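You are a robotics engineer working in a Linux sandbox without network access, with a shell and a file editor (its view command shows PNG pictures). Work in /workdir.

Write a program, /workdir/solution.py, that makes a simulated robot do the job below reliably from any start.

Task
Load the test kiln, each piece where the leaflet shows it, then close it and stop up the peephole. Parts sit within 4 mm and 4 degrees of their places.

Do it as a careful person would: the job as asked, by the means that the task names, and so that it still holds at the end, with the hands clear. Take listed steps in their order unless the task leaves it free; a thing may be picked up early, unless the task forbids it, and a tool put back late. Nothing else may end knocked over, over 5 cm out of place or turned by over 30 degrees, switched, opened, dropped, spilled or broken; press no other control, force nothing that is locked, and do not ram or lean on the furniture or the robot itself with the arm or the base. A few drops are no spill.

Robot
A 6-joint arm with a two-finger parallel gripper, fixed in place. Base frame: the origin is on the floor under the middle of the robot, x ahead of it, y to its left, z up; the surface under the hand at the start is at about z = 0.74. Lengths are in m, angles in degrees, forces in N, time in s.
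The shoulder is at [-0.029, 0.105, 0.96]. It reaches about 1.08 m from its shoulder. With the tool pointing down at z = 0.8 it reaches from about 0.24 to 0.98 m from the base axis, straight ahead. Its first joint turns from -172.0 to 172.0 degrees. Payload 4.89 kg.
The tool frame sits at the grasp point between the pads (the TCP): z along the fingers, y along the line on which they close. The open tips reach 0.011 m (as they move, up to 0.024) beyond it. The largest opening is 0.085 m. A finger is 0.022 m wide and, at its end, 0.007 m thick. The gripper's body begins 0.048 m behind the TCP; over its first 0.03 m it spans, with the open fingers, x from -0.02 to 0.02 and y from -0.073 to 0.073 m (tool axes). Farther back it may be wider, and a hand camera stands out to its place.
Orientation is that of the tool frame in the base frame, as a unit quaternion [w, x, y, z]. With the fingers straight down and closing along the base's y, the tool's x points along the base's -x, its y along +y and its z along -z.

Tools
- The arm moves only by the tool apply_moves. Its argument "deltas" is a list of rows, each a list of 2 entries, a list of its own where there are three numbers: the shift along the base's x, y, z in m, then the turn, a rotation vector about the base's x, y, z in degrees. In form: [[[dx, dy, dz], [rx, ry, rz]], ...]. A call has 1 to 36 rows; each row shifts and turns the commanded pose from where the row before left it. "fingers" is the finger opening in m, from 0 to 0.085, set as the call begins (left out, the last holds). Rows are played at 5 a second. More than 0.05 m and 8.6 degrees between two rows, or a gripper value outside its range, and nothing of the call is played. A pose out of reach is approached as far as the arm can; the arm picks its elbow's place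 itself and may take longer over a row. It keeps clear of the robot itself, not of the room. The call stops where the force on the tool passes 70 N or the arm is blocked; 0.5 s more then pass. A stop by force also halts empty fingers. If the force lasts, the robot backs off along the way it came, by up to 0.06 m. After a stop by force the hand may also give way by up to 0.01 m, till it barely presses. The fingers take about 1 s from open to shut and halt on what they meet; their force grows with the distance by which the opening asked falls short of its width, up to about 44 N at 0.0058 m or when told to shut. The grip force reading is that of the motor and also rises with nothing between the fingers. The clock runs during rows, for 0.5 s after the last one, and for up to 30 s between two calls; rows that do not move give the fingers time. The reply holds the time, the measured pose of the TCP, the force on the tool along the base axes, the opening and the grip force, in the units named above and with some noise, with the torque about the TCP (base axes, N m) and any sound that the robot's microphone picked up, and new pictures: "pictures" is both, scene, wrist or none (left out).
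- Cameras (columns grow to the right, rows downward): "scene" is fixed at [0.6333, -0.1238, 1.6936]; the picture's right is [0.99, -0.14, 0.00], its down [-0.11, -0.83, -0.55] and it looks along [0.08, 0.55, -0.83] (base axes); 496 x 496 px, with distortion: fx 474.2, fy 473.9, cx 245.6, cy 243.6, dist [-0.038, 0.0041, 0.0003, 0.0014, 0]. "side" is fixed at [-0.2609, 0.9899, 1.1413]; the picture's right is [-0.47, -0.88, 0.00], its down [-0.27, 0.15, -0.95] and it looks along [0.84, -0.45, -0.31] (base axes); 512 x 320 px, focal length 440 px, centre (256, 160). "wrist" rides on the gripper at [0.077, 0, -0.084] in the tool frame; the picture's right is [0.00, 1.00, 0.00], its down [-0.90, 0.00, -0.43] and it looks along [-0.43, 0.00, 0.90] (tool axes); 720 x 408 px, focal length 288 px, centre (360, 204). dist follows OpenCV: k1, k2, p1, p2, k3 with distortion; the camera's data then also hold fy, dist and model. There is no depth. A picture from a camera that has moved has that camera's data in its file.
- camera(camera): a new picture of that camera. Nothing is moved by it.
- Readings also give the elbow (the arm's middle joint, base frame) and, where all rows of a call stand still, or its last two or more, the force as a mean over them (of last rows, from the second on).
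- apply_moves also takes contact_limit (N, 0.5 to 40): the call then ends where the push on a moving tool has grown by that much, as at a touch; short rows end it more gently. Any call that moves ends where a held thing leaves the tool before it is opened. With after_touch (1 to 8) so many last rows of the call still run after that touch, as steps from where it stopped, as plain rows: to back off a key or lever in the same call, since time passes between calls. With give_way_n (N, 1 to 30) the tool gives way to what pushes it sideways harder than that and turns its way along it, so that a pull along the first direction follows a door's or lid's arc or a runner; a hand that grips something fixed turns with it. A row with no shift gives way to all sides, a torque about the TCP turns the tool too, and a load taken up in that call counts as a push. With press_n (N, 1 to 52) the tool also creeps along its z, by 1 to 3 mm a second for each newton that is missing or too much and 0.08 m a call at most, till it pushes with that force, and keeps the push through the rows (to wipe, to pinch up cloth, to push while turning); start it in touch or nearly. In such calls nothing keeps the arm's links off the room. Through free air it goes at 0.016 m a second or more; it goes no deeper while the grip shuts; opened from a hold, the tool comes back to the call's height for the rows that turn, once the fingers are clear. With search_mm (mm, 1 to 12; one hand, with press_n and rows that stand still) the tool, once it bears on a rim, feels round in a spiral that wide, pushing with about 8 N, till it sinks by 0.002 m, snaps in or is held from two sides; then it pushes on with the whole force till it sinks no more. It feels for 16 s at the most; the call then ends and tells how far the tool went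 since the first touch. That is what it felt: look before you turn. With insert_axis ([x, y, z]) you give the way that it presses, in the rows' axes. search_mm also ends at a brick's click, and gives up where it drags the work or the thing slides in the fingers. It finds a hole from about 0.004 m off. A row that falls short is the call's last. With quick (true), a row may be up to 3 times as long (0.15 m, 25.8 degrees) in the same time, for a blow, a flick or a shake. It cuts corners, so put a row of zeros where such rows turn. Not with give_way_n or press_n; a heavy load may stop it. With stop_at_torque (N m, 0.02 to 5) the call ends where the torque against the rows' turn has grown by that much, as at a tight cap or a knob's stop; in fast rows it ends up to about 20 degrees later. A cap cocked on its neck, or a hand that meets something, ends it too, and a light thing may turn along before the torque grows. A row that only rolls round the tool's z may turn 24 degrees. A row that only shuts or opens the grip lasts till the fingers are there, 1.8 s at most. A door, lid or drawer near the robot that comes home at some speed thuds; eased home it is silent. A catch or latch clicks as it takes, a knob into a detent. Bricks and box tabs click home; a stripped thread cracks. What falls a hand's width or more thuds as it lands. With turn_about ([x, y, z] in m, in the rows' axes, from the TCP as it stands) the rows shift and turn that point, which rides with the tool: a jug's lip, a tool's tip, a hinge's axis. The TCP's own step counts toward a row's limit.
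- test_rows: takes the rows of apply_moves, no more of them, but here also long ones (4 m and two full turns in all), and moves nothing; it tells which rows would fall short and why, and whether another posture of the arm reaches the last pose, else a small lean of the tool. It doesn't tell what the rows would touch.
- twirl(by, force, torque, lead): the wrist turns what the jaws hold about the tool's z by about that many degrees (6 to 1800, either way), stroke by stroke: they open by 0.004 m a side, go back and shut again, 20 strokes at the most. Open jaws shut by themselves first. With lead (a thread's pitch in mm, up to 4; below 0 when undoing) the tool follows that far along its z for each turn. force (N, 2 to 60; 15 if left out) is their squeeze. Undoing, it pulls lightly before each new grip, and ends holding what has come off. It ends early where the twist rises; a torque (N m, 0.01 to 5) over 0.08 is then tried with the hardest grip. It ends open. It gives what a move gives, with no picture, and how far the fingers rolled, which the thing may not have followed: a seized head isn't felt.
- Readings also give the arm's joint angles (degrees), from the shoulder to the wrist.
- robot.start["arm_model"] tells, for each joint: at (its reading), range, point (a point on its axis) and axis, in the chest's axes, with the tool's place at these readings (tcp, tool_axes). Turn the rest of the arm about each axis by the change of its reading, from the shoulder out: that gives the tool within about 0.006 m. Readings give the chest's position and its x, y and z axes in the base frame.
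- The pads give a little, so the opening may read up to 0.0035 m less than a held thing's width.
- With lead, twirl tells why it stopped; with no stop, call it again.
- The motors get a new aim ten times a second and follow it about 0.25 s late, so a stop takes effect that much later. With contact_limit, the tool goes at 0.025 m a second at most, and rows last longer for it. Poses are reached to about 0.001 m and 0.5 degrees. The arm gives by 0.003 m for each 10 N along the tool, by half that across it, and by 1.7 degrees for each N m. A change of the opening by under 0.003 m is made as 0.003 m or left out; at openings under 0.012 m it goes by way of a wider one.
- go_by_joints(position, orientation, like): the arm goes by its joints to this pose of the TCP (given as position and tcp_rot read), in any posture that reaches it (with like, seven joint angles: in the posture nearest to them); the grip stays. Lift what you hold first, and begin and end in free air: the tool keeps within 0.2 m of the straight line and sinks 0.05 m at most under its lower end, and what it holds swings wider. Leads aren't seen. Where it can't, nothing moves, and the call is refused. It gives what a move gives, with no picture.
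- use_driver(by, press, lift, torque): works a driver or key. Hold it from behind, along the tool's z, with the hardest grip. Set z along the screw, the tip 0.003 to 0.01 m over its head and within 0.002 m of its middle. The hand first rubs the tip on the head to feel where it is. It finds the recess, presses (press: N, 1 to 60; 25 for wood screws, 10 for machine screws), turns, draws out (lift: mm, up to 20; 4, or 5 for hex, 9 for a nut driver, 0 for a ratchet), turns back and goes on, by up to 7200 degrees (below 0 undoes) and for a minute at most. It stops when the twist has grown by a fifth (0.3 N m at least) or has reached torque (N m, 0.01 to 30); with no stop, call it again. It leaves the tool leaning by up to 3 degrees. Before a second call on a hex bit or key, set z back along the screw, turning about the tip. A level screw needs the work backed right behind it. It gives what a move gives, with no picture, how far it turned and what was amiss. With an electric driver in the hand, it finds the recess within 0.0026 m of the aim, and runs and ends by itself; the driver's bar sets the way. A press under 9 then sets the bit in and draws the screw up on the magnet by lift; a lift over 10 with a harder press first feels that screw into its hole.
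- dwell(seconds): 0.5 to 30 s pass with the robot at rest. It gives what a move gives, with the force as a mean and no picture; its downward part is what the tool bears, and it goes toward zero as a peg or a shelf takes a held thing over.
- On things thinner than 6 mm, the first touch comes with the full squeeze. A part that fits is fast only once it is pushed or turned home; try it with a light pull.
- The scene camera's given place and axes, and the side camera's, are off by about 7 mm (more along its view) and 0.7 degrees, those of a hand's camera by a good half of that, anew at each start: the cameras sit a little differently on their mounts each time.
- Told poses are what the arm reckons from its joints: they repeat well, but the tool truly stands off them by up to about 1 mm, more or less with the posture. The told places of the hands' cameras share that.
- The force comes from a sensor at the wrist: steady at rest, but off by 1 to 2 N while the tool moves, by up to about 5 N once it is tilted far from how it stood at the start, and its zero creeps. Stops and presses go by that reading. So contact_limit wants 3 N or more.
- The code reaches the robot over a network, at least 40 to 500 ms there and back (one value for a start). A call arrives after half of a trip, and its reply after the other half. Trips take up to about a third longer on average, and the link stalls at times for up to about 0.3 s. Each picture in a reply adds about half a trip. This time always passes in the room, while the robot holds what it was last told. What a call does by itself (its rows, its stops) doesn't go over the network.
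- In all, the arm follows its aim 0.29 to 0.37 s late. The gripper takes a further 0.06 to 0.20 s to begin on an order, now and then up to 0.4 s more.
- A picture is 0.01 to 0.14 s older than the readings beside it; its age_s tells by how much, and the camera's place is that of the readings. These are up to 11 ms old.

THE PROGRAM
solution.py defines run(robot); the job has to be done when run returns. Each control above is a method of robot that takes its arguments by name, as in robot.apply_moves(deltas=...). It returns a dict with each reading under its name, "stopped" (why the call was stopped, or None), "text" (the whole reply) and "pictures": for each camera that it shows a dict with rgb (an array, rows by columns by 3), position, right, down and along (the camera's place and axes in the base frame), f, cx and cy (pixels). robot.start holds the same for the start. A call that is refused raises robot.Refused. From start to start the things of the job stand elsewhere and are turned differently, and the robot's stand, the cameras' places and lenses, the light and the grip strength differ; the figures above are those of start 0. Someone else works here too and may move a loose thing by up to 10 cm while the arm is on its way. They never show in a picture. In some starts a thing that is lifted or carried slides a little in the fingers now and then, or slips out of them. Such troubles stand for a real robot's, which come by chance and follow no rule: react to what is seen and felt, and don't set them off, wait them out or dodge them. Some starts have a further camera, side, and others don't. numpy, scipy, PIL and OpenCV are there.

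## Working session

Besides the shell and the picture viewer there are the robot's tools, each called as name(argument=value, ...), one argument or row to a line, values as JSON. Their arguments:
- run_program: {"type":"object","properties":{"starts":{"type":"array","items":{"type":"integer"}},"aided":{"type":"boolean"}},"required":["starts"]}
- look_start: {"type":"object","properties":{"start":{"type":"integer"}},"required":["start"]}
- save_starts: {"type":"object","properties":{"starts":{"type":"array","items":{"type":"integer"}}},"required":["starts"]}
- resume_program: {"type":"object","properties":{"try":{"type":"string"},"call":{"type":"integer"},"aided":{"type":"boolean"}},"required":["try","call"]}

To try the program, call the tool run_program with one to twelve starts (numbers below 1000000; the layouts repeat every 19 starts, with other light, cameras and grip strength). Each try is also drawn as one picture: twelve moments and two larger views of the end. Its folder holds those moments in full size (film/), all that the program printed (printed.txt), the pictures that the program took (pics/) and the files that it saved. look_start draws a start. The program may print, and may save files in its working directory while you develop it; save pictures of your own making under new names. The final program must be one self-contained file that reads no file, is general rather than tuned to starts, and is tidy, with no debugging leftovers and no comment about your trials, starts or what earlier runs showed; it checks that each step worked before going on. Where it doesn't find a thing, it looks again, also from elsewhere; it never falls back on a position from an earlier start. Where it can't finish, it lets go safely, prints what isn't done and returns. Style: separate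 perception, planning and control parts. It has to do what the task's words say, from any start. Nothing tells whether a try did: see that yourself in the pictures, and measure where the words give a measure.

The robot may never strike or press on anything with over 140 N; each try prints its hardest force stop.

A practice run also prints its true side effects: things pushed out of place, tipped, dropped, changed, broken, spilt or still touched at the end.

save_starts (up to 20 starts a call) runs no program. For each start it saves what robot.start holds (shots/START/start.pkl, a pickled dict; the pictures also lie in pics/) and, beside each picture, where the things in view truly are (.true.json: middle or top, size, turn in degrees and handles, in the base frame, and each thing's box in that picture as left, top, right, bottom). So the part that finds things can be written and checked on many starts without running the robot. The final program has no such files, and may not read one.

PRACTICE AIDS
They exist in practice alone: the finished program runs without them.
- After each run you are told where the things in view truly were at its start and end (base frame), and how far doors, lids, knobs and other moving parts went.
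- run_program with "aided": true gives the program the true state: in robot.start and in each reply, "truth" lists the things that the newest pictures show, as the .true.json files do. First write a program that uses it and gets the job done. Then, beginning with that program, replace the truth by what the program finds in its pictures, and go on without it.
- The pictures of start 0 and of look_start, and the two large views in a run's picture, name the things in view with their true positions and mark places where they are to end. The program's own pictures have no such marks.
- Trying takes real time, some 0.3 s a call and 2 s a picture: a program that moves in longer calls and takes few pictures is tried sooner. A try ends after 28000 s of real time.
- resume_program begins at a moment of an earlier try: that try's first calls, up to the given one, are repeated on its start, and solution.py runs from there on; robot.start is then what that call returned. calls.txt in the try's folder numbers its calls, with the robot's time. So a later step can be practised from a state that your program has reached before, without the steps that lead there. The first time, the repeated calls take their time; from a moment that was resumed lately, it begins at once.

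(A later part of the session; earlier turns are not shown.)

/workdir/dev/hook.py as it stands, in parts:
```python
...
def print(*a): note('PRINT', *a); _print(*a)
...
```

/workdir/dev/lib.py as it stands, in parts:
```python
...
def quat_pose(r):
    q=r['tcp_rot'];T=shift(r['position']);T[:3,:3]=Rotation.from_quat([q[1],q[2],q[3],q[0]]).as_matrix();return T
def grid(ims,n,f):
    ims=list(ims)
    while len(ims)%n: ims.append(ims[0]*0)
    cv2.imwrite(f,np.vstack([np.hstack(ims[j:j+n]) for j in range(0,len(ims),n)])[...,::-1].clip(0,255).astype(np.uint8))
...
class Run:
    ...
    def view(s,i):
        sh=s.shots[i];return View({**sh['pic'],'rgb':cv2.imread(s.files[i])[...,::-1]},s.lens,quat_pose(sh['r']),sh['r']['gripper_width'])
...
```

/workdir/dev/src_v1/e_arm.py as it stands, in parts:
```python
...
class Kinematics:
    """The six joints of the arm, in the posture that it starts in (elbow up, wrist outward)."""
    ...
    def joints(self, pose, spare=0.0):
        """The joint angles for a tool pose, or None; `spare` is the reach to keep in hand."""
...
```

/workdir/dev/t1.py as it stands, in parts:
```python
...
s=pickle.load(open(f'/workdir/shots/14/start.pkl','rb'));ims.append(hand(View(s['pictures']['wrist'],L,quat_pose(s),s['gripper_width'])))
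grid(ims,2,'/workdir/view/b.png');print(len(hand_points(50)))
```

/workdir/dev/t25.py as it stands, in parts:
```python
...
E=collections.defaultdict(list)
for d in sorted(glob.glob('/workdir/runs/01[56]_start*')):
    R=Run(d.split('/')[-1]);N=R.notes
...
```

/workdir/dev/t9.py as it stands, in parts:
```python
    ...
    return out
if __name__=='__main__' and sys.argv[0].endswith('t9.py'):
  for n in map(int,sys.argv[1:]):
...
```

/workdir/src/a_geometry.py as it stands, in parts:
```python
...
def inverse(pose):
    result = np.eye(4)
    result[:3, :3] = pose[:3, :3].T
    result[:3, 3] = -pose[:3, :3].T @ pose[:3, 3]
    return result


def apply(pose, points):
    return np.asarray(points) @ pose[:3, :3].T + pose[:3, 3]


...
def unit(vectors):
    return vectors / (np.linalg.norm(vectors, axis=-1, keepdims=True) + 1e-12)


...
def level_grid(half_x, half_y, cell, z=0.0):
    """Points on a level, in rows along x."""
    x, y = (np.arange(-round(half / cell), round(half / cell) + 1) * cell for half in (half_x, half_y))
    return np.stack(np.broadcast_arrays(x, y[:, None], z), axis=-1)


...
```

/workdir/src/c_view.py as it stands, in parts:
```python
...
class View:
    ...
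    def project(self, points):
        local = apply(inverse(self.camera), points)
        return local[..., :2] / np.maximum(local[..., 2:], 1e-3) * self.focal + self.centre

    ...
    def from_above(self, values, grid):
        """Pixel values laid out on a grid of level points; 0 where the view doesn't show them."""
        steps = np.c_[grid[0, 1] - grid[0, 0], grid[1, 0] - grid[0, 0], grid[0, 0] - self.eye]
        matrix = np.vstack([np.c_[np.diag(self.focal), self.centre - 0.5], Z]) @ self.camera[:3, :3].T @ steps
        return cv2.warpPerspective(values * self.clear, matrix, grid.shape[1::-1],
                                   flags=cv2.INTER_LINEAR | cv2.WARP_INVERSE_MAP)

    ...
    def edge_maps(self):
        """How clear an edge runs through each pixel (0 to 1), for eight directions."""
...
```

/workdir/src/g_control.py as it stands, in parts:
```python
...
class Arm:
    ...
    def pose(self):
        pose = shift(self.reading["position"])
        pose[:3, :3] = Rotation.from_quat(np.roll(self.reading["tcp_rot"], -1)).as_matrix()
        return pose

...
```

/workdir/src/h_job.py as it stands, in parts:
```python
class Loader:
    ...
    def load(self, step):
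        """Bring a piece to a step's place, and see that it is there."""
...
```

```bash
cd /workdir && python - <<'E'
import pickle,numpy as np
L=pickle.load(open('runs/023_start37/log.pkl','rb'))
print({k:v for k,v in L['start'].items() if k not in('text',)})
for n,name,kw,r in L['calls'][266:]:
    d=np.array(kw['deltas'])
    print(n,len(d),d[:,0].sum(0).round(3),d[:,1].sum(0).round(0),r['position'],r['joint angles'],r['elbow'],r['wrist_force'],r['stopped'] and r['stopped'][:60])
n,name,kw,r=L['calls'][268]
print(r['text'])
p=np.array(L['calls'][267][3]['position'])
for row in kw['deltas']:
    p=p+row[0];print(p.round(3),np.round(row[1],1))
E
```

```text
{'stopped': None, 't': 0.0, 'position': [0.4029, 0.4905, 1.0076], 'tcp_rot': [0.0, -0.001, 1.0, 0.0], 'wrist_force': [0.0, 0.0, 0.0], 'wrist_torque': [0.0, 0.0, 0.0], 'gripper_width': 0.0853, 'finger_force': 0.1, 'joint angles': [42.1, 15.0, 0.0, 92.9, 107.9, 90.0, 42.0], 'elbow': [0.1371, 0.0789, 1.37], 'chest position': [-0.0002, 0.0001, 0.9601], 'chest axes': [[1.0, 0.0004, 0.0], [-0.0004, 1.0, 0.0], [0.0, 0.0, 1.0]], 'arm_model': {'at': [42.08, 15.04, 0.0, 92.91, 107.95, 89.98, 42.04], 'range': [[-170.0, 170.0], [-95.0, 112.0], [0.0, 0.0], [2.0, 164.0], [-66.0, 273.0], [-170.0, 170.0], [-175.0, 175.0]], 'point': [[0.06, 0.0, 0.0], [-0.0325, 0.1024, 0.0], [-0.0325, 0.1024, 0.0], [0.1372, 0.0791, 0.4104], [0.4139, 0.329, 0.2896], [0.3288, 0.4233, 0.2896], [0.403, 0.4903, 0.1896]], 'axis': [[0.0, 0.0, 1.0], [-0.6702, 0.7422, 0.0], [0.0, 0.0, 0.0], [-0.6702, 0.7422, 0.0], [0.6702, -0.7422, 0.0], [-0.7422, -0.6702, 0.0001], [-0.0003, 0.0002, -1.0]], 'slides': [False, False, False, False, False, False, False], 'tcp': [0.403, 0.4903, 0.0476], 'tool_axes': [[-1.0, -0.0007, 0.0003], [-0.0007, 1.0, 0.0002], [-0.0003, 0.0002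, -1.0]]}}
267 4 [0 0 0] [0 0 0] [0.5721, 0.5584, 1.0015] [37.4, 37.4, 0.0, 60.4, 97.7, 90.3, 7.5] [0.261, 0.1622, 1.297] [0.3, 0.5, -0.6] None
268 1 [0 0 0] [0 0 0] [0.5721, 0.5584, 1.0015] [37.4, 37.4, 0.0, 60.4, 97.7, 90.3, 7.5] [0.261, 0.1622, 1.297] [0.2, 0.4, -0.3] None
269 22 [ 0.354 -0.382 -0.165] [  9.  -1. 101.] [0.9135, 0.1747, 0.8641] [0.7, 67.3, 0.0, 24.2, 84.9, 82.8, -130.7] [0.4521, 0.0119, 1.1241] [0.1, 0.2, 0.9] stopped in row 22: the arm was blocked; the commanded pose i
270 3 [ 0.013  0.002 -0.027] [ 0. -0. -0.] [0.9149, 0.1763, 0.8645] [0.8, 67.8, 0.0, 23.0, 84.3, 82.8, -130.6] [0.454, 0.0119, 1.1201] [-0.5, 0.2, 0.2] stopped in row 2: the arm was blocked; the commanded pose is
271 3 [ 0.012  0.001 -0.028] [ 0. -0. -0.] [0.9088, 0.1864, 0.8643] [1.5, 66.4, 0.0, 25.9, 85.8, 82.7, -129.9] [0.449, 0.017, 1.1298] [0.6, 0.0, 0.8] stopped in row 2: the arm was blocked; the commanded pose is
272 3 [ 0.018 -0.009 -0.027] [ 0. -0. -0.] [0.915, 0.1933, 0.8593] [1.8, 68.4, 0.0, 22.8, 85.0, 82.2, -129.9] [0.455, 0.019, 1.1171] [0.0, -0.1, -0.3] stopped in row 3: the arm was blocked (forearm on something 
273 3 [ 0.012 -0.016 -0.022] [-0.  0. -0.] [0.9137, 0.1925, 0.8568] [1.7, 67.7, 0.0, 24.6, 86.2, 82.1, -130.0] [0.453, 0.0189, 1.121] [0.2, -0.2, 0.1] stopped in row 3: the arm was blocked (forearm on something 
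274 3 [ 0.013 -0.015 -0.02 ] [-0.  0. -0.] [0.913, 0.1927, 0.8545] [1.7, 67.5, 0.0, 25.4, 86.9, 82.1, -130.0] [0.4521, 0.019, 1.1231] [0.5, 0.4, 0.1] stopped in row 3: the arm was blocked (forearm on something 
275 3 [ 0.014 -0.016 -0.018] [-0.  0. -1.] [0.9169, 0.1926, 0.8473] [1.8, 68.4, 0.0, 24.5, 87.2, 82.5, -129.8] [0.4549, 0.0189, 1.1159] [0.3, 0.0, -0.3] stopped in row 3: the arm was blocked (forearm on something 
276 2 [ 0.01  -0.016 -0.01 ] [ 0.  1. -0.] [0.9138, 0.193, 0.8461] [1.8, 68.0, 0.0, 25.6, 87.5, 82.3, -129.9] [0.4541, 0.0191, 1.1191] [0.5, -0.7, -0.1] stopped in row 2: the arm was blocked (forearm on something 
277 20 [0.    0.    0.096] [0. 0. 0.] [0.9131, 0.193, 0.9416] [1.8, 73.1, 0.0, 1.1, 68.3, 82.3, -129.9] [0.466, 0.0189, 1.0841] [0.5, 0.3, 0.6] None
278 5 [0.    0.    0.004] [0. 0. 0.] [0.9124, 0.193, 0.9456] [1.8, 72.8, 0.0, 1.1, 68.1, 82.3, -129.9] [0.4658, 0.0199, 1.0861] [0.4, 0.3, 0.4] None
t: 630.4
position: [0.9135, 0.1747, 0.8641]
tcp_rot: [-0.033, 0.906, -0.414, -0.079]
wrist_force: [0.1, 0.2, 0.9]
wrist_torque: [-0.05, 0.01, 0.0]
gripper_width: 0.0359
finger_force: 0.0
joint angles: [0.7, 67.3, 0.0, 24.2, 84.9, 82.8, -130.7]
elbow: [0.4521, 0.0119, 1.1241]
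joints allow a turn about the tool's z of: [300.0, -40.0]
the forearm leant on something, up to 19 N
chest position: [-0.0003, 0.0002, 0.9601]
chest axes: [[1.0, 0.0, 0.0001], [0.0, 1.0, -0.0001], [-0.0001, 0.0001, 1.0]]
stops so far: 1
stopped in row 22: the arm was blocked; the commanded pose is now the measured one
[0.562 0.548 1.002] [0. 0. 0.]
[0.543 0.526 1.002] [0. 0. 0.]
[0.523 0.497 1.002] [ 0.1 -0.1  1.2]
[0.551 0.482 1.002] [ 0.4 -0.6  7.2]
[0.579 0.466 1.002] [ 0.5 -0.5  7.2]
[0.606 0.448 1.002] [ 0.5 -0.5  7.2]
[0.633 0.428 1.002] [ 0.6 -0.4  7.2]
[0.659 0.407 1.002] [ 0.6 -0.3  7.2]
[0.685 0.384 1.002] [ 0.7 -0.2  7.2]
[0.709 0.36  1.002] [ 0.7 -0.1  7.2]
[0.733 0.335 1.002] [ 0.7 -0.1  7.2]
[0.756 0.308 1.002] [0.7 0.  7.2]
[0.777 0.28  1.002] [0.7 0.1 7.2]
[0.798 0.25  1.002] [0.7 0.2 7.2]
[0.817 0.219 1.002] [0.6 0.3 7.2]
[0.835 0.187 1.002] [0.6 0.4 7.2]
[0.852 0.162 0.993] [0.4 0.3 5.7]
[0.871 0.165 0.954] [0. 0. 0.]
[0.889 0.169 0.915] [0. 0. 0.]
[0.908 0.173 0.876] [0. 0. 0.]
[0.92  0.175 0.85 ] [0. 0. 0.]
[0.927 0.177 0.837] [0. 0. 0.]
```

View /workdir/runs/023_start37/film/11_653s.png

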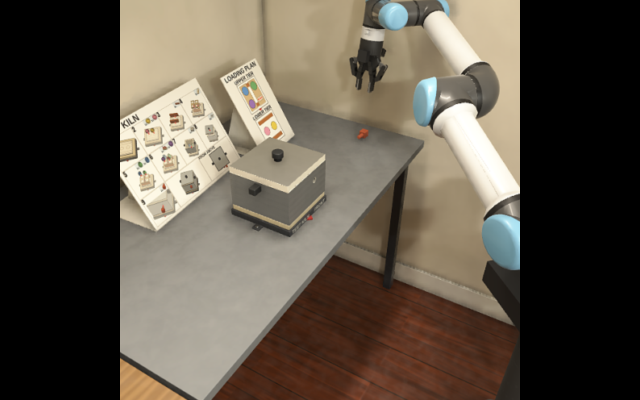

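look_start(
  start=37,
)

```text
t: 0.0
position: [0.4029, 0.4905, 1.0076]
tcp_rot: [0.0, -0.001, 1.0, 0.0]
wrist_force: [0.0, 0.0, 0.0]
wrist_torque: [0.0, 0.0, 0.0]
gripper_width: 0.0853
finger_force: 0.1
joint angles: [42.1, 15.0, 0.0, 92.9, 107.9, 90.0, 42.0]
elbow: [0.1371, 0.0789, 1.37]
chest position: [-0.0002, 0.0001, 0.9601]
chest axes: [[1.0, 0.0004, 0.0], [-0.0004, 1.0, 0.0], [0.0, 0.0, 1.0]]
pictures: runs/024_start37/pics/000_scene.png, runs/024_start37/pics/000_wrist.png, runs/024_start37/pics/000_side.png
```

```bash
cd /workdir && python - <<'E'
from PIL import Image
a=[Image.open(f'runs/023_start37/pics/000_{n}.png') for n in('scene','side')]
im=Image.new('RGB',(a[0].width*2+a[1].width,max(a[0].height*2,a[1].height)))
im.paste(a[0].resize((a[0].width*2,a[0].height*2)),(0,0));im.paste(a[1],(a[0].width*2,0));im.save('view/a.png');print(im.size)
E
cat runs/023_start37/pics/000_scene.json; cat runs/023_start37/pics/000_side.json; grep -l "leant on" runs/*/log.pkl | head -30
```

```text
(1504, 992)
{"position": [-0.6035, 0.7519, 1.6249], "right": [-0.2373, -0.9714, 0.0], "down": [-0.5719, 0.1397, -0.8083], "along": [0.7852, -0.1918, -0.5887], "f": 629.4, "cx": 245.6, "cy": 243.6, "fy": 629.0, "dist": [-0.038, 0.0041, 0.0003, 0.0014, 0], "model": "radial", "age_s": 0.102}{"position": [-1.6041, 0.8785, 1.5532], "right": [-0.1923, -0.9813, 0.0], "down": [-0.3003, 0.0588, -0.952], "along": [0.9343, -0.1831, -0.306], "f": 439.6, "cx": 256.0, "cy": 160.0, "age_s": 0.103}runs/023_start37/log.pkl
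```

View /workdir/view/a.png

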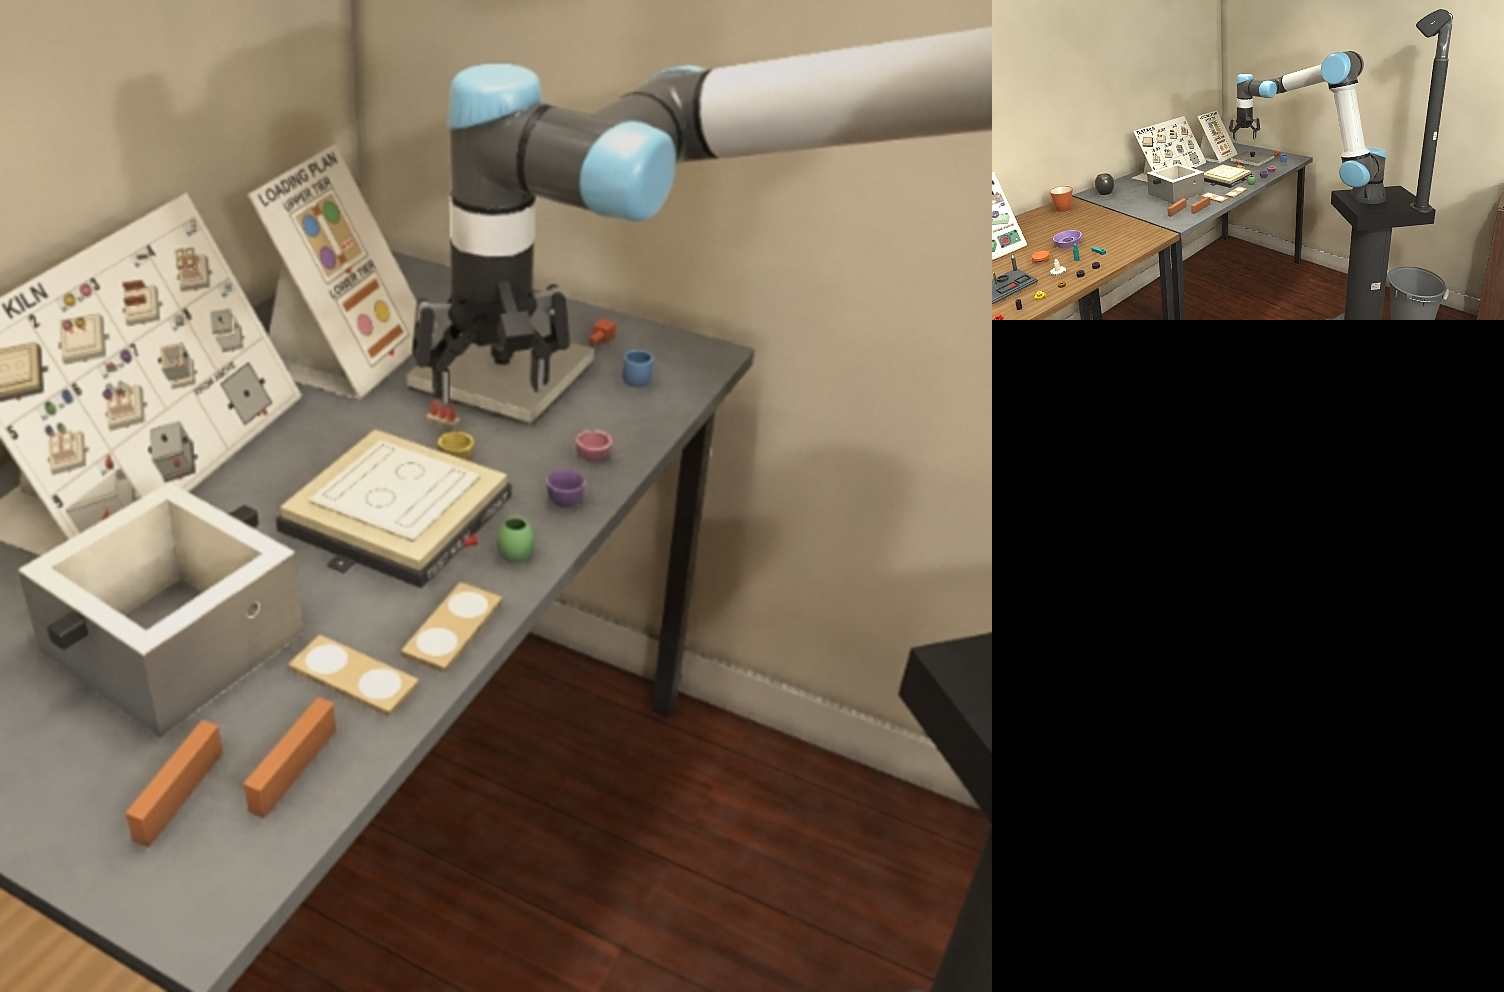

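```bash
cd /workdir; cat dev/lib.py; cat dev/t24.py; ls shots | head -30; ls shots/0; cat shots/0/pics/000_scene.true.json | head -50
```

```text
import glob, pickle, json, sys, time
for _f in sorted(glob.glob('/workdir/src/*.py')): exec(compile(open(_f).read(), _f, 'exec'))
def note(*a,**k): pass
def quat_pose(r):
    q=r['tcp_rot'];T=shift(r['position']);T[:3,:3]=Rotation.from_quat([q[1],q[2],q[3],q[0]]).as_matrix();return T
def grid(ims,n,f):
    ims=list(ims)
    while len(ims)%n: ims.append(ims[0]*0)
    cv2.imwrite(f,np.vstack([np.hstack(ims[j:j+n]) for j in range(0,len(ims),n)])[...,::-1].clip(0,255).astype(np.uint8))
def overlay(view,things,others=(),k=1,col=(0,255,255)):
    im=cv2.resize(view.image.clip(0,255).astype(np.uint8),None,fx=k,fy=k,interpolation=cv2.INTER_CUBIC)
    for t in things:
        for p in Outline(t,view,[o for o in others if o is not t]).pixels: cv2.circle(im,tuple(((p*k-.5)*16).astype(int)),9,col,-1,cv2.LINE_AA,4)
    return im
def zoom(view,thing,others=(),size=240,scale=1.5,label=''):
    c=view.project(thing.middle);k=size/2/(scale*max(thing.shape.radius,thing.shape.height/2)/view.pixel_size(thing.middle))
    M=np.array([[-k,0,size/2+k*(c[0]-.5)],[0,-k,size/2+k*(c[1]-.5)]]);im=cv2.warpAffine(view.image.clip(0,255).astype(np.uint8),M,(size,size),flags=cv2.INTER_CUBIC)
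    for q in Outline(thing,view,others).pixels: cv2.circle(im,tuple(((M@[q[0]-.5,q[1]-.5,1])*16).astype(int)),10,(0,255,255),-1,cv2.LINE_AA,4)
    cv2.putText(im,label,(3,14),0,.45,(255,255,0),1);return im
def load(run,lens=None):
    start,shots=pickle.load(open(f'/workdir/runs/{run}/log.pkl','rb'));lens=lens or Lens()
    return start,[View(s['pic'],lens,quat_pose(s['r']),s['r']['gripper_width']) for s in shots if s['cam']=='wrist']
def truth(n):
    d={}
    import os
    for f in glob.glob(f'/workdir/shots/{n%19}/pics/*.true.json'):
        for t in json.load(open(f))['things']: d[(t['name'],tuple(t['centre']))]=t
    return list(d.values())
SH={'kiln prop':PROP,'kiln shelf':SHELF,'pink unfired dish':PINK_DISH,'yellow unfired dish':YELLOW_DISH,'blue unfired cup':CUP,'green unfired vase':VASE,'purple unfired bowl':BOWL,'witness cone pack':CONE_PACK,'kiln wall section':WALL,'kiln lid':LID,'peephole bung':BUNG}
def true_things(n): return [Thing(SH[t['name']],standing_at(*t['centre'][:2],TABLE_Z,t['yaw'])) for t in truth(n) if t['name'] in SH]
def calibrated(n):
    cal=pickle.load(open('/workdir/dev/cal.pkl','rb'));start,V=load(f'007_start{n}');V[0].lens.mount=cal[n][1];return start,V,Thing(KILN,cal[n][0])
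def err(t,T):
    o=min((o for o in T if o.shape is t.shape),key=lambda o:length(o.middle-t.middle),default=None)
    if o is None: return 0,0
    return length(o.middle-t.middle)/MM, wrap(bearing(t.pose[:,0])-bearing(o.pose[:,0]),t.shape.symmetry) if t.shape.symmetry else 0
NAMES={s.name:s for s in (KILN,PINK_DISH,YELLOW_DISH,CUP,VASE,BOWL,PROP,SHELF,CONE_PACK,WALL,LID,BUNG,LEAFLET,PLAN_CARD)}
class Run:
    def __init__(s,run):
        s.dir=glob.glob(f'/workdir/runs/*{run}')[0];s.__dict__.update(pickle.load(open(s.dir+'/log.pkl','rb')));s.lens=Lens.__new__(Lens);s.lens.seat=s.__dict__.get('seat',inverse(quat_pose(s.shots[0]['r']))@Lens(s.shots[0]['pic']).seat);s.lens.mount=s.mount;s.lens.grey=s.grey
        s.files=sorted(glob.glob(s.dir+'/pics/*_wrist.png'),key=lambda f:int(f.split('/')[-1].split('_')[0]))[1:]
        s.shots=[x for x in s.shots if x['cam']=='wrist']
        sc=[n[4] for n in s.notes if n[4]];s.scene=[Thing(NAMES[a],p) for a,p in sc[0]] if sc else None
    def view(s,i):
        sh=s.shots[i];return View({**sh['pic'],'rgb':cv2.imread(s.files[i])[...,::-1]},s.lens,quat_pose(sh['r']),sh['r']['gripper_width'])
    def things(s,i): return [Thing(NAMES[n[3][0]],n[3][1]) for n in s.notes if n[1]==i and n[3]]
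def topview(k,things,extra=(),s=700):
    im=np.full((int(.7*s),int(1.3*s),3),255,np.uint8);f=lambda P:np.int32((apply(inverse(k.pose),P)[:,:2]*(1,-1)+(.65,.38))*s)
    for t in things:
        for so in t.shape.bulk: cv2.polylines(im,[cv2.convexHull(f(apply(t.pose,so.corners)))],True,(0,0,0),1,cv2.LINE_AA)
    for P in extra:
        for q in f(P): cv2.circle(im,tuple(map(int,q)),1,(255,0,0),-1)
    return im
# the survey again, offline, against the truth
exec(open('/workdir/dev/lib.py').read())
for d in [x for a in sys.argv[1:] for x in sorted(glob.glob(f'/workdir/runs/{a}*'))]:
    R=Run(d.split('/')[-1]);V=[R.view(i) for i in range(11)];S=Scene(R.scene[0]);sc={}
    def note(*a,**k): sc.setdefault(a[1],[]).append(a[2])
    t0=time.time();S.take_stock(V);T=true_things(int(d.split('start')[1]))
    E=[(t.shape.name,*np.round(err(t,T),1)) for t in S.pieces]
    print(d.split('/')[-1],len(S.pieces),len(S.cards),'min score',min((min(v),k) for k,v in sc.items()),'bad',[e for e in E if e[1]>4 or abs(e[2])>4],round(time.time()-t0),flush=True)
0
1
10
11
12
13
14
15
16
17
18
2
3
4
5
6
7
8
9
pics
start.pkl
{"time_s": 0.0, "things": [{"name": "kiln prop", "centre": [0.279, 0.694, 0.759], "size": [0.12, 0.018, 0.038], "yaw": -51.0, "tilt": 0, "foot_top_z": [0.74, 0.778], "box": [57, 193, 90, 223]}, {"name": "kiln shelf", "centre": [0.428, 0.6, 0.744], "size": [0.052, 0.124, 0.009], "yaw": -33.0, "tilt": 0, "foot_top_z": [0.74, 0.749], "box": [107, 209, 153, 254]}, {"name": "kiln prop", "centre": [0.294, 0.756, 0.759], "size": [0.12, 0.018, 0.038], "yaw": -37.0, "tilt": 0, "foot_top_z": [0.74, 0.778], "box": [74, 177, 100, 200]}, {"name": "kiln shelf", "centre": [0.559, 0.717, 0.744], "size": [0.052, 0.124, 0.009], "yaw": -69.0, "tilt": 0, "foot_top_z": [0.74, 0.749], "box": [155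, 174, 206, 206]}, {"name": "pink unfired dish", "centre": [0.462, 0.508, 0.751], "size": [0.044, 0.044, 0.022], "yaw": 83.0, "tilt": 0, "foot_top_z": [0.74, 0.762], "box": [134, 249, 153, 267]}, {"name": "yellow unfired dish", "centre": [0.915, 0.125, 0.751], "size": [0.044, 0.044, 0.022], "yaw": -119.0, "tilt": 0, "foot_top_z": [0.74, 0.762], "box": [364, 381, 387, 405]}, {"name": "blue unfired cup", "centre": [0.666, 0.334, 0.759], "size": [0.04, 0.04, 0.038], "yaw": 7.0, "tilt": 0, "foot_top_z": [0.74, 0.778], "box": [229, 300, 247, 324]}, {"name": "green unfired vase", "centre": [0.6, 0.371, 0.761], "size": [0.042, 0.042, 0.042], "yaw": -79.0, "tilt": 0, "foot_top_z": [0.74, 0.782], "box": [197, 291, 216, 312]}, {"name": "purple unfired bowl", "centre": [0.796, 0.455, 0.754], "size": [0.046, 0.046, 0.028], "yaw": 132.0, "tilt": 0, "foot_top_z": [0.74, 0.768], "box": [277, 249, 297, 270]}, {"name": "witness cone pack", "centre": [0.755, 0.244, 0.758], "size": [0.042, 0.018, 0.036], "yaw": 66.0, "tilt": 0, "foot_top_z": [0.74, 0.776], "box": [279, 337, 292, 360]}, {"name": "kiln wall section", "centre": [0.459, 0.925, 0.795], "size": [0.25, 0.19, 0.11], "yaw": 78.0, "tilt": 0, "foot_top_z": [0.74, 0.85], "box": [93, 82, 181, 165]}, {"name": "kiln lid", "centre": [0.937, 0.351, 0.766], "size": [0.19, 0.19, 0.052], "yaw": 155.0, "tilt": 0, "foot_top_z": [0.74, 0.792], "box": [306, 246, 406, 344]}, {"name": "peephole bung", "centre": [0.836, 0.231, 0.752], "size": [0.024, 0.05, 0.024], "yaw": 45.0, "tilt": 0, "foot_top_z": [0.74, 0.764], "box": [313, 340, 338, 362]}]}
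```

```bash
cd /workdir && export OMP_NUM_THREADS=1 OPENBLAS_NUM_THREADS=1 && cat > dev/t30.py <<'E'
# overhead mosaics of the survey views in the kiln frame
exec(open('/workdir/dev/lib.py').read())
RUNS={}
for d in sorted(glob.glob('/workdir/runs/01[56]_start*')+glob.glob('/workdir/runs/023_start*')): RUNS[int(d.split('start')[1])%19]=d.split('/')[-1]
if __name__=='__main__':
  ims=[]
  for n in sorted(RUNS):
    R=Run(RUNS[n]);V=[R.view(i) for i in range(11)];k=R.scene[0]
    G=apply(k.pose,level_grid(0.9,0.6,0.004))
    A=np.stack([np.dstack([v.from_above(v.image[...,c],G) for c in range(3)]) for v in V]);W=np.stack([v.from_above(1,G) for v in V])>.99
    A[~W]=np.nan
    import warnings;warnings.simplefilter('ignore')
    im=np.nan_to_num(np.nanmedian(A,axis=0))[::-1].copy()
    for x in(-.8,-.7,-.6,-.5,.5,.6,.7,.8): c=int(225+x/.004);im[-12:,c]=(255,255,0);im[:12,c]=(255,255,0)
    b=apply(inverse(k.pose),(0,0,0))
    im=im.astype(np.uint8);cv2.putText(im,f'{n} robot {b[0]:.2f} {b[1]:.2f}',(3,28),0,.5,(0,255,255),1);ims.append(im)
  grid(ims[:12],3,'view/a.png');grid(ims[12:],3,'view/b.png')
E
python dev/t30.py
```

```text
(no output)
```

View /workdir/view/a.png

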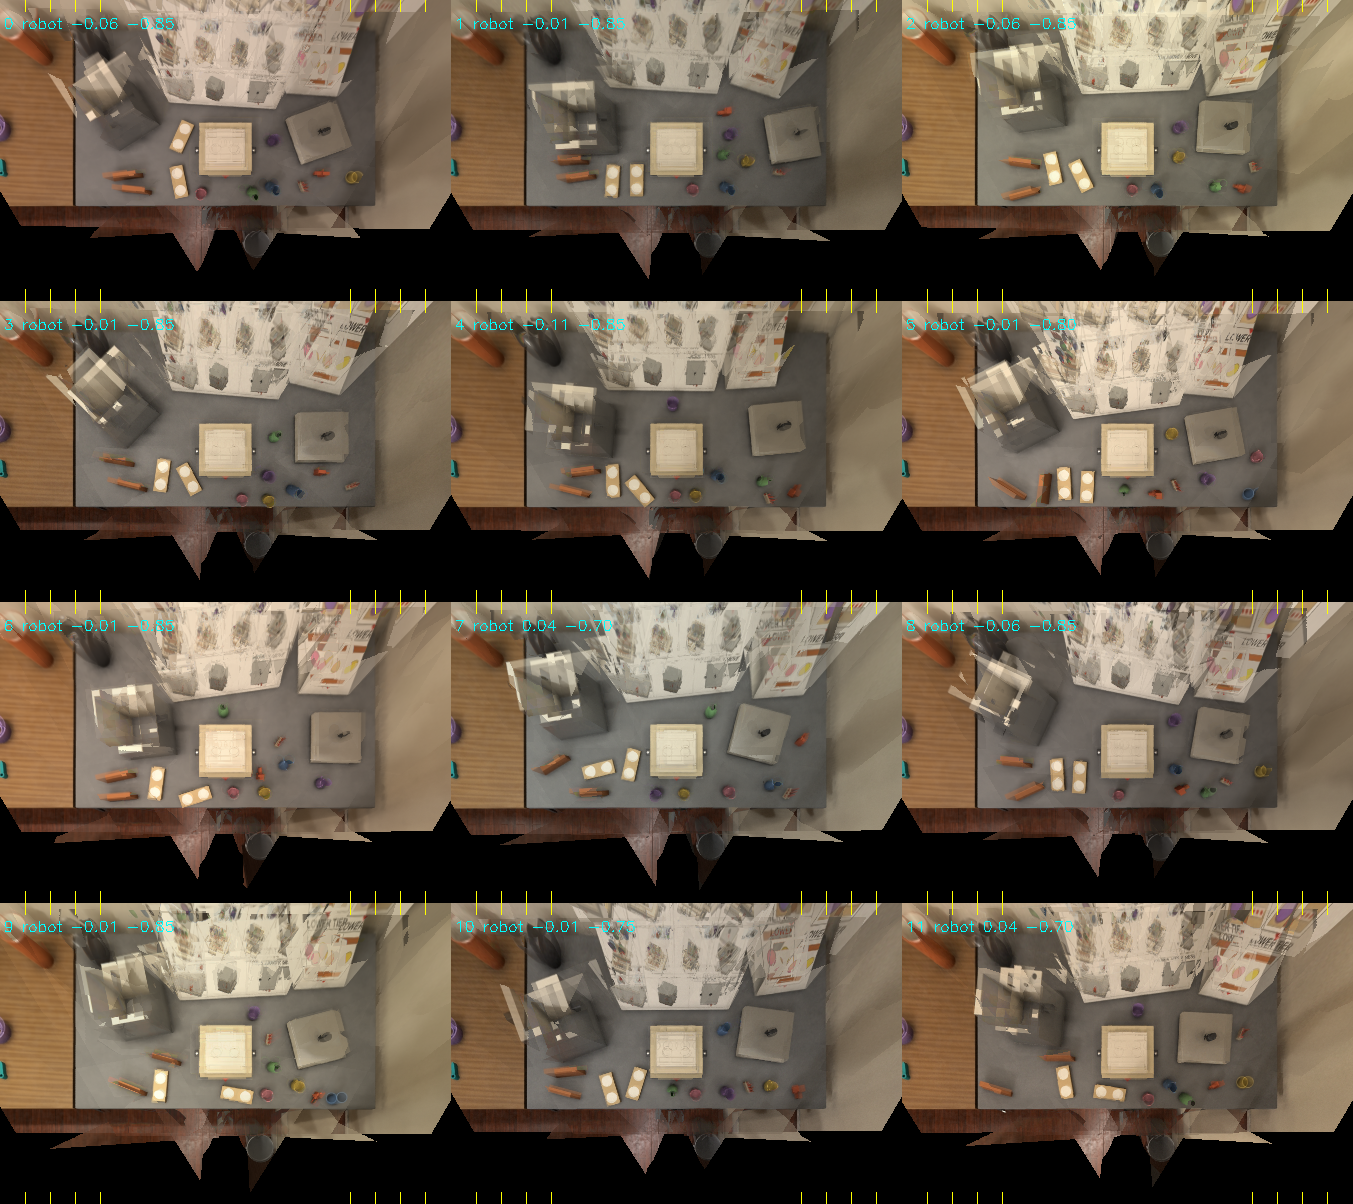

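View /workdir/view/b.png

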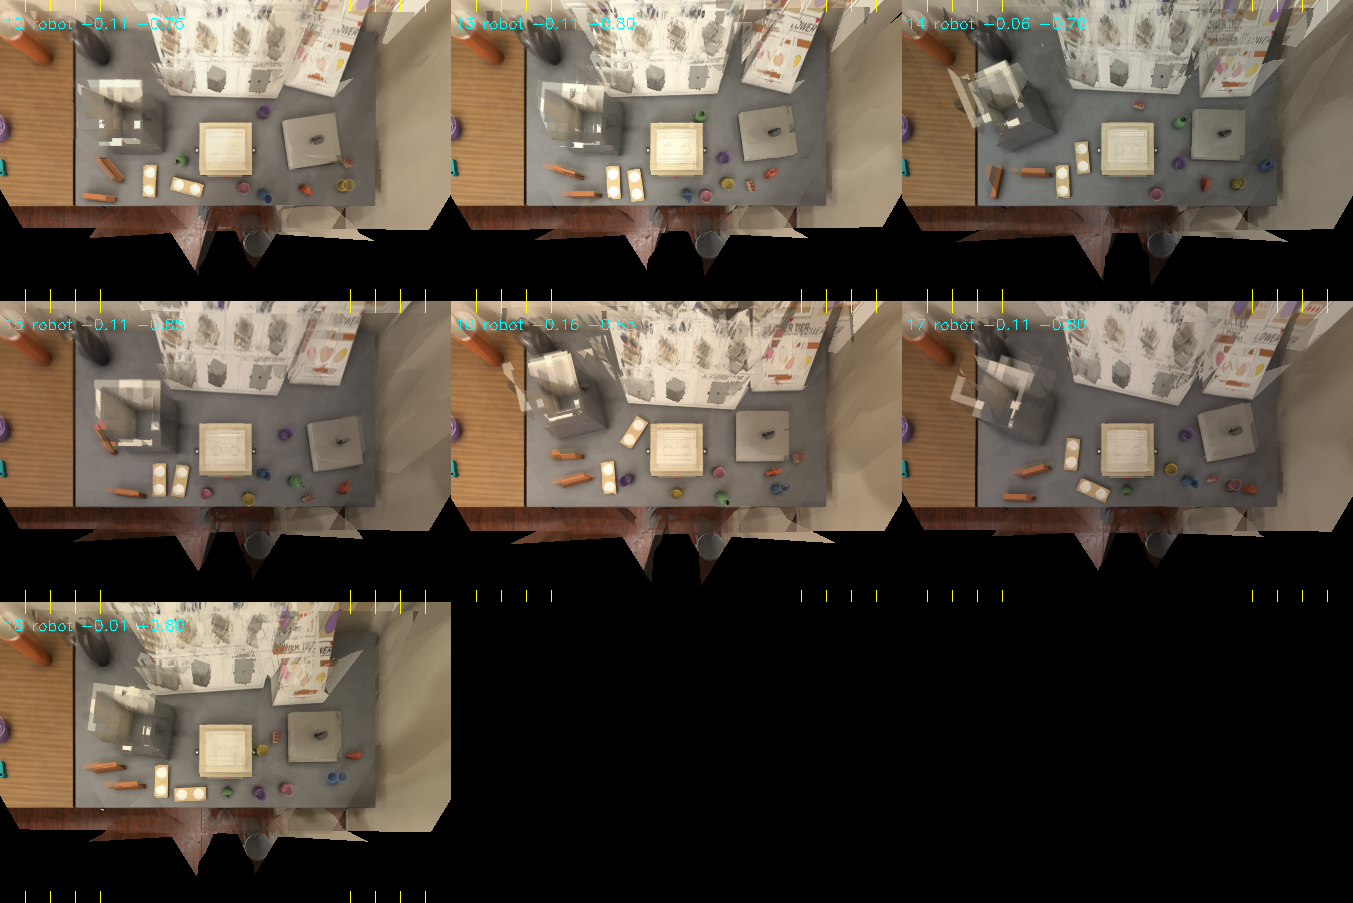

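```bash
cd /workdir && export OMP_NUM_THREADS=1 OPENBLAS_NUM_THREADS=1; cat > dev/t31.py <<'E'
exec(open('/workdir/dev/lib.py').read())
def links(K,pose):
    a=K.joints(pose,-1)
    x,z=pose[:3,0],pose[:3,2];centre=pose[:3,3]-K.hand*z;pan=np.radians(a[0]);side=np.array([-np.sin(pan),np.cos(pan),0]);link=unit(np.cross(z,side))
    w2=centre-K.wrist*link;w1=w2-K.aside*side
    return centre,w2,w1,side,link
for d in sorted(glob.glob('/workdir/runs/01[56]_start*')+glob.glob('/workdir/runs/023_start*')):
    R=Run(d.split('/')[-1]);K=Kinematics(R.start);k=inverse(R.scene[0].pose);rows=[]
    for n,name,kw,r in R.calls:
        try: c,w2,w1,side,link=links(K,quat_pose(r))
        except Exception as e: continue
        rows.append((n,*apply(k,w1),*apply(k,w1-0.02*side)[:1],*apply(k,c)[:1],*apply(k,r['position'])[:2],'leant' in r['text']))
    rows=np.array(rows);m=rows[rows[:,4].argmax()]
    print(d.split('/')[-1],m.round(3),'min x',rows[:,5].min().round(2),'max y',rows[:,7].max().round(2))
    if rows[:,-1].any(): print(rows[rows[:,-1]>0].round(3));print(K.aside,K.wrist,K.hand,K.upper,K.fore)
E
python dev/t31.py
```

```text
015_start0 [45.     0.521 -0.282  0.269  0.535  0.499  0.499 -0.115  0.   ] min x -0.4 max y 0.17
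015_start10 [ 2.65e+02  4.88e-01 -2.18e-01  3.48e-01  5.02e-01  4.56e-01  4.71e-01
 -1.37e-01  0.00e+00] min x -0.52 max y 0.09
015_start3 [ 1.79e+02  5.25e-01 -3.08e-01  3.36e-01  5.39e-01  5.00e-01  4.98e-01
 -1.42e-01  0.00e+00] min x -0.42 max y 0.08
015_start9 [ 2.58e+02  4.65e-01 -2.50e-01  3.60e-01  4.81e-01  4.17e-01  3.67e-01
 -1.60e-01  0.00e+00] min x -0.4 max y 0.17
016_start20 [ 2.32e+02  4.78e-01 -1.87e-01  3.17e-01  4.94e-01  4.24e-01  4.51e-01
  4.60e-02  0.00e+00] min x -0.45 max y 0.14
016_start21 [ 1.68e+02  5.27e-01 -2.33e-01  2.67e-01  5.42e-01  4.99e-01  4.98e-01
 -6.90e-02  0.00e+00] min x -0.41 max y 0.14
016_start23 [ 2.67e+02  4.45e-01 -3.78e-01  3.20e-01  4.58e-01  4.34e-01  4.55e-01
 -1.75e-01  0.00e+00] min x -0.41 max y 0.17
016_start24 [25.     0.54  -0.193  0.34   0.555  0.507  0.507 -0.028  0.   ] min x -0.46 max y 0.09
016_start25 [ 2.34e+02  4.66e-01 -1.43e-01  3.45e-01  4.83e-01  4.08e-01  4.30e-01
  4.80e-02  0.00e+00] min x -0.42 max y 0.15
016_start26 [ 2.68e+02  4.97e-01 -1.60e-01  3.19e-01  5.12e-01  4.57e-01  4.82e-01
  3.40e-02  0.00e+00] min x -0.48 max y 0.15
016_start27 [44.     0.551 -0.247  0.271  0.565  0.528  0.526 -0.083  0.   ] min x -0.5 max y 0.12
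016_start30 [ 1.68e+02  4.84e-01 -8.90e-02  2.66e-01  4.99e-01  4.47e-01  4.47e-01
  7.40e-02  0.00e+00] min x -0.52 max y 0.16
016_start31 [ 1.65e+02  4.90e-01 -2.20e-01  3.38e-01  5.03e-01  4.77e-01  4.76e-01
 -5.30e-02  0.00e+00] min x -0.5 max y 0.15
016_start32 [17.     0.409 -0.361  0.566  0.422  0.4    0.401 -0.182  0.   ] min x -0.43 max y 0.12
016_start35 [ 2.87e+02  4.32e-01 -2.77e-01  3.47e-01  4.46e-01  4.10e-01  3.68e-01
 -1.03e-01  0.00e+00] min x -0.43 max y 0.13
016_start36 [30.     0.427 -0.306  0.34   0.44   0.41   0.409 -0.139  0.   ] min x -0.43 max y 0.11
023_start33 [ 1.49e+02  5.46e-01 -2.32e-01  3.48e-01  5.58e-01  5.45e-01  5.44e-01
 -6.60e-02  0.00e+00] min x -0.51 max y 0.17
023_start34 [ 2.33e+02  4.36e-01 -2.18e-01  3.18e-01  4.51e-01  3.96e-01  4.27e-01
  1.70e-02  0.00e+00] min x -0.44 max y 0.06
023_start37 [ 2.69e+02  5.80e-01 -1.97e-01  3.75e-01  5.94e-01  5.53e-01  5.12e-01
 -3.10e-02  1.00e+00] min x -0.46 max y 0.06
[[ 2.69e+02  5.80e-01 -1.97e-01  3.75e-01  5.94e-01  5.53e-01  5.12e-01
  -3.10e-02  1.00e+00]
 [ 2.70e+02  5.80e-01 -1.95e-01  3.75e-01  5.94e-01  5.53e-01  5.12e-01
  -2.90e-02  1.00e+00]
 [ 2.71e+02  5.70e-01 -1.92e-01  3.75e-01  5.85e-01  5.42e-01  5.01e-01
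  -2.60e-02  1.00e+00]
 [ 2.72e+02  5.72e-01 -1.85e-01  3.69e-01  5.86e-01  5.42e-01  5.00e-01
  -1.70e-02  1.00e+00]
 [ 2.73e+02  5.70e-01 -1.87e-01  3.66e-01  5.85e-01  5.41e-01  5.00e-01
  -1.80e-02  1.00e+00]
 [ 2.74e+02  5.70e-01 -1.88e-01  3.64e-01  5.84e-01  5.41e-01  4.99e-01
  -1.90e-02  1.00e+00]
 [ 2.75e+02  5.71e-01 -1.85e-01  3.57e-01  5.85e-01  5.41e-01  5.02e-01
  -1.60e-02  1.00e+00]
 [ 2.76e+02  5.70e-01 -1.86e-01  3.56e-01  5.85e-01  5.41e-01  4.99e-01
  -1.80e-02  1.00e+00]]
0.1340235 0.09998464000000003 0.24199114000000002 0.42497880710256974 0.39193108468137816
023_start41 [ 1.64e+02  5.24e-01 -3.07e-01  3.36e-01  5.38e-01  4.99e-01  4.99e-01
 -1.41e-01  0.00e+00] min x -0.42 max y 0.08
023_start50 [ 1.66e+02  4.89e-01 -2.19e-01  3.37e-01  5.02e-01  4.75e-01  4.76e-01
 -5.30e-02  0.00e+00] min x -0.5 max y 0.15
023_start54 [ 2.67e+02  4.31e-01 -2.77e-01  3.46e-01  4.45e-01  4.10e-01  3.68e-01
 -1.03e-01  0.00e+00] min x -0.43 max y 0.13
```

```bash
cd /workdir && export OMP_NUM_THREADS=1 OPENBLAS_NUM_THREADS=1 && cat > dev/t32.py <<'E'
exec(open('/workdir/dev/lib.py').read())
def profile(k,V):
    local=level_grid(1.0,0.15,0.004)-0.05*Y
    G=apply(k.pose,local);tot=0;cnt=0
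    for v in V:
        px=v.project(G);ok=v.from_above(1,G)>.99
        along=v.project(G+0.001*k.pose[:3,1])-px
        bins=np.round(np.arctan2(along[...,0],-along[...,1])*8/np.pi).astype(int)%8
        c,r=px.astype(int).clip(0,v.size-1).transpose(2,0,1)
        tot=tot+v.edge_maps[bins,r,c]*ok;cnt=cnt+ok
    return local[0,:,0],np.median(tot/np.maximum(cnt,1),axis=0)
im=np.full((28*40,1010,3),255,np.uint8)
for i,d in enumerate(sorted(glob.glob('/workdir/runs/01[56]_start*')+glob.glob('/workdir/runs/023_start*'))):
    R=Run(d.split('/')[-1]);V=[R.view(i) for i in range(11)];k=R.scene[0];t0=time.time()
    x,p=profile(k,V);out=[]
    for s in(-1,1):
        m=s*x>0.3;j=np.argmax(p*m);far=m&(abs(x-x[j])>.02);j2=np.argmax(p*far)
        out+=[x[j],p[j],x[j2],p[j2]]
    print(d.split('/')[-1],np.round(out,3),round(time.time()-t0,1))
E
python dev/t32.py
```

```text
015_start0 [-0.6    0.796 -0.872  0.061  0.6    0.369  0.64   0.174] 3.0
015_start10 [-0.608  0.792 -0.488  0.09   0.6    0.273  0.624  0.156] 2.6
015_start3 [-0.6    0.781 -0.344  0.082  0.6    0.402  0.476  0.189] 2.6
015_start9 [-0.6    0.777 -0.872  0.036  0.6    0.412  0.64   0.193] 2.3
016_start20 [-0.6    0.791 -0.384  0.082  0.6    0.318  0.376  0.184] 2.2
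016_start21 [-0.6    0.795 -0.872  0.05   0.6    0.363  0.64   0.195] 2.3
016_start23 [-0.6    0.794 -0.424  0.106  0.6    0.326  0.62   0.214] 2.2
016_start24 [-0.6    0.793 -0.308  0.1    0.6    0.345  0.64   0.198] 2.3
016_start25 [-0.6    0.814 -0.304  0.171  0.6    0.355  0.344  0.231] 2.3
016_start26 [-0.6    0.78  -0.892  0.061  0.6    0.351  0.636  0.16 ] 2.2
016_start27 [-0.6    0.807 -0.308  0.184  0.6    0.362  0.636  0.169] 2.2
016_start30 [-0.608  0.802 -0.872  0.091  0.6    0.268  0.624  0.19 ] 2.3
016_start31 [-0.6    0.796 -0.336  0.18   0.6    0.33   0.624  0.224] 2.3
016_start32 [-0.6    0.803 -0.368  0.096  0.6    0.378  0.62   0.218] 2.1
016_start35 [-0.6    0.812 -0.304  0.052  0.6    0.375  0.624  0.187] 2.3
016_start36 [-0.6    0.796 -0.352  0.057  0.6    0.355  0.62   0.208] 2.1
023_start33 [-0.6    0.807 -0.496  0.111  0.624  0.272  0.596  0.258] 2.4
023_start34 [-0.608  0.789 -0.428  0.073  0.6    0.29   0.336  0.201] 2.6
023_start37 [-0.6    0.782 -0.38   0.072  0.6    0.415  0.64   0.189] 2.1
023_start41 [-0.6    0.795 -0.344  0.081  0.6    0.361  0.64   0.17 ] 2.3
023_start50 [-0.6    0.795 -0.336  0.16   0.6    0.414  0.62   0.244] 2.3
023_start54 [-0.6    0.802 -0.872  0.038  0.6    0.352  0.624  0.218] 2.1
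```

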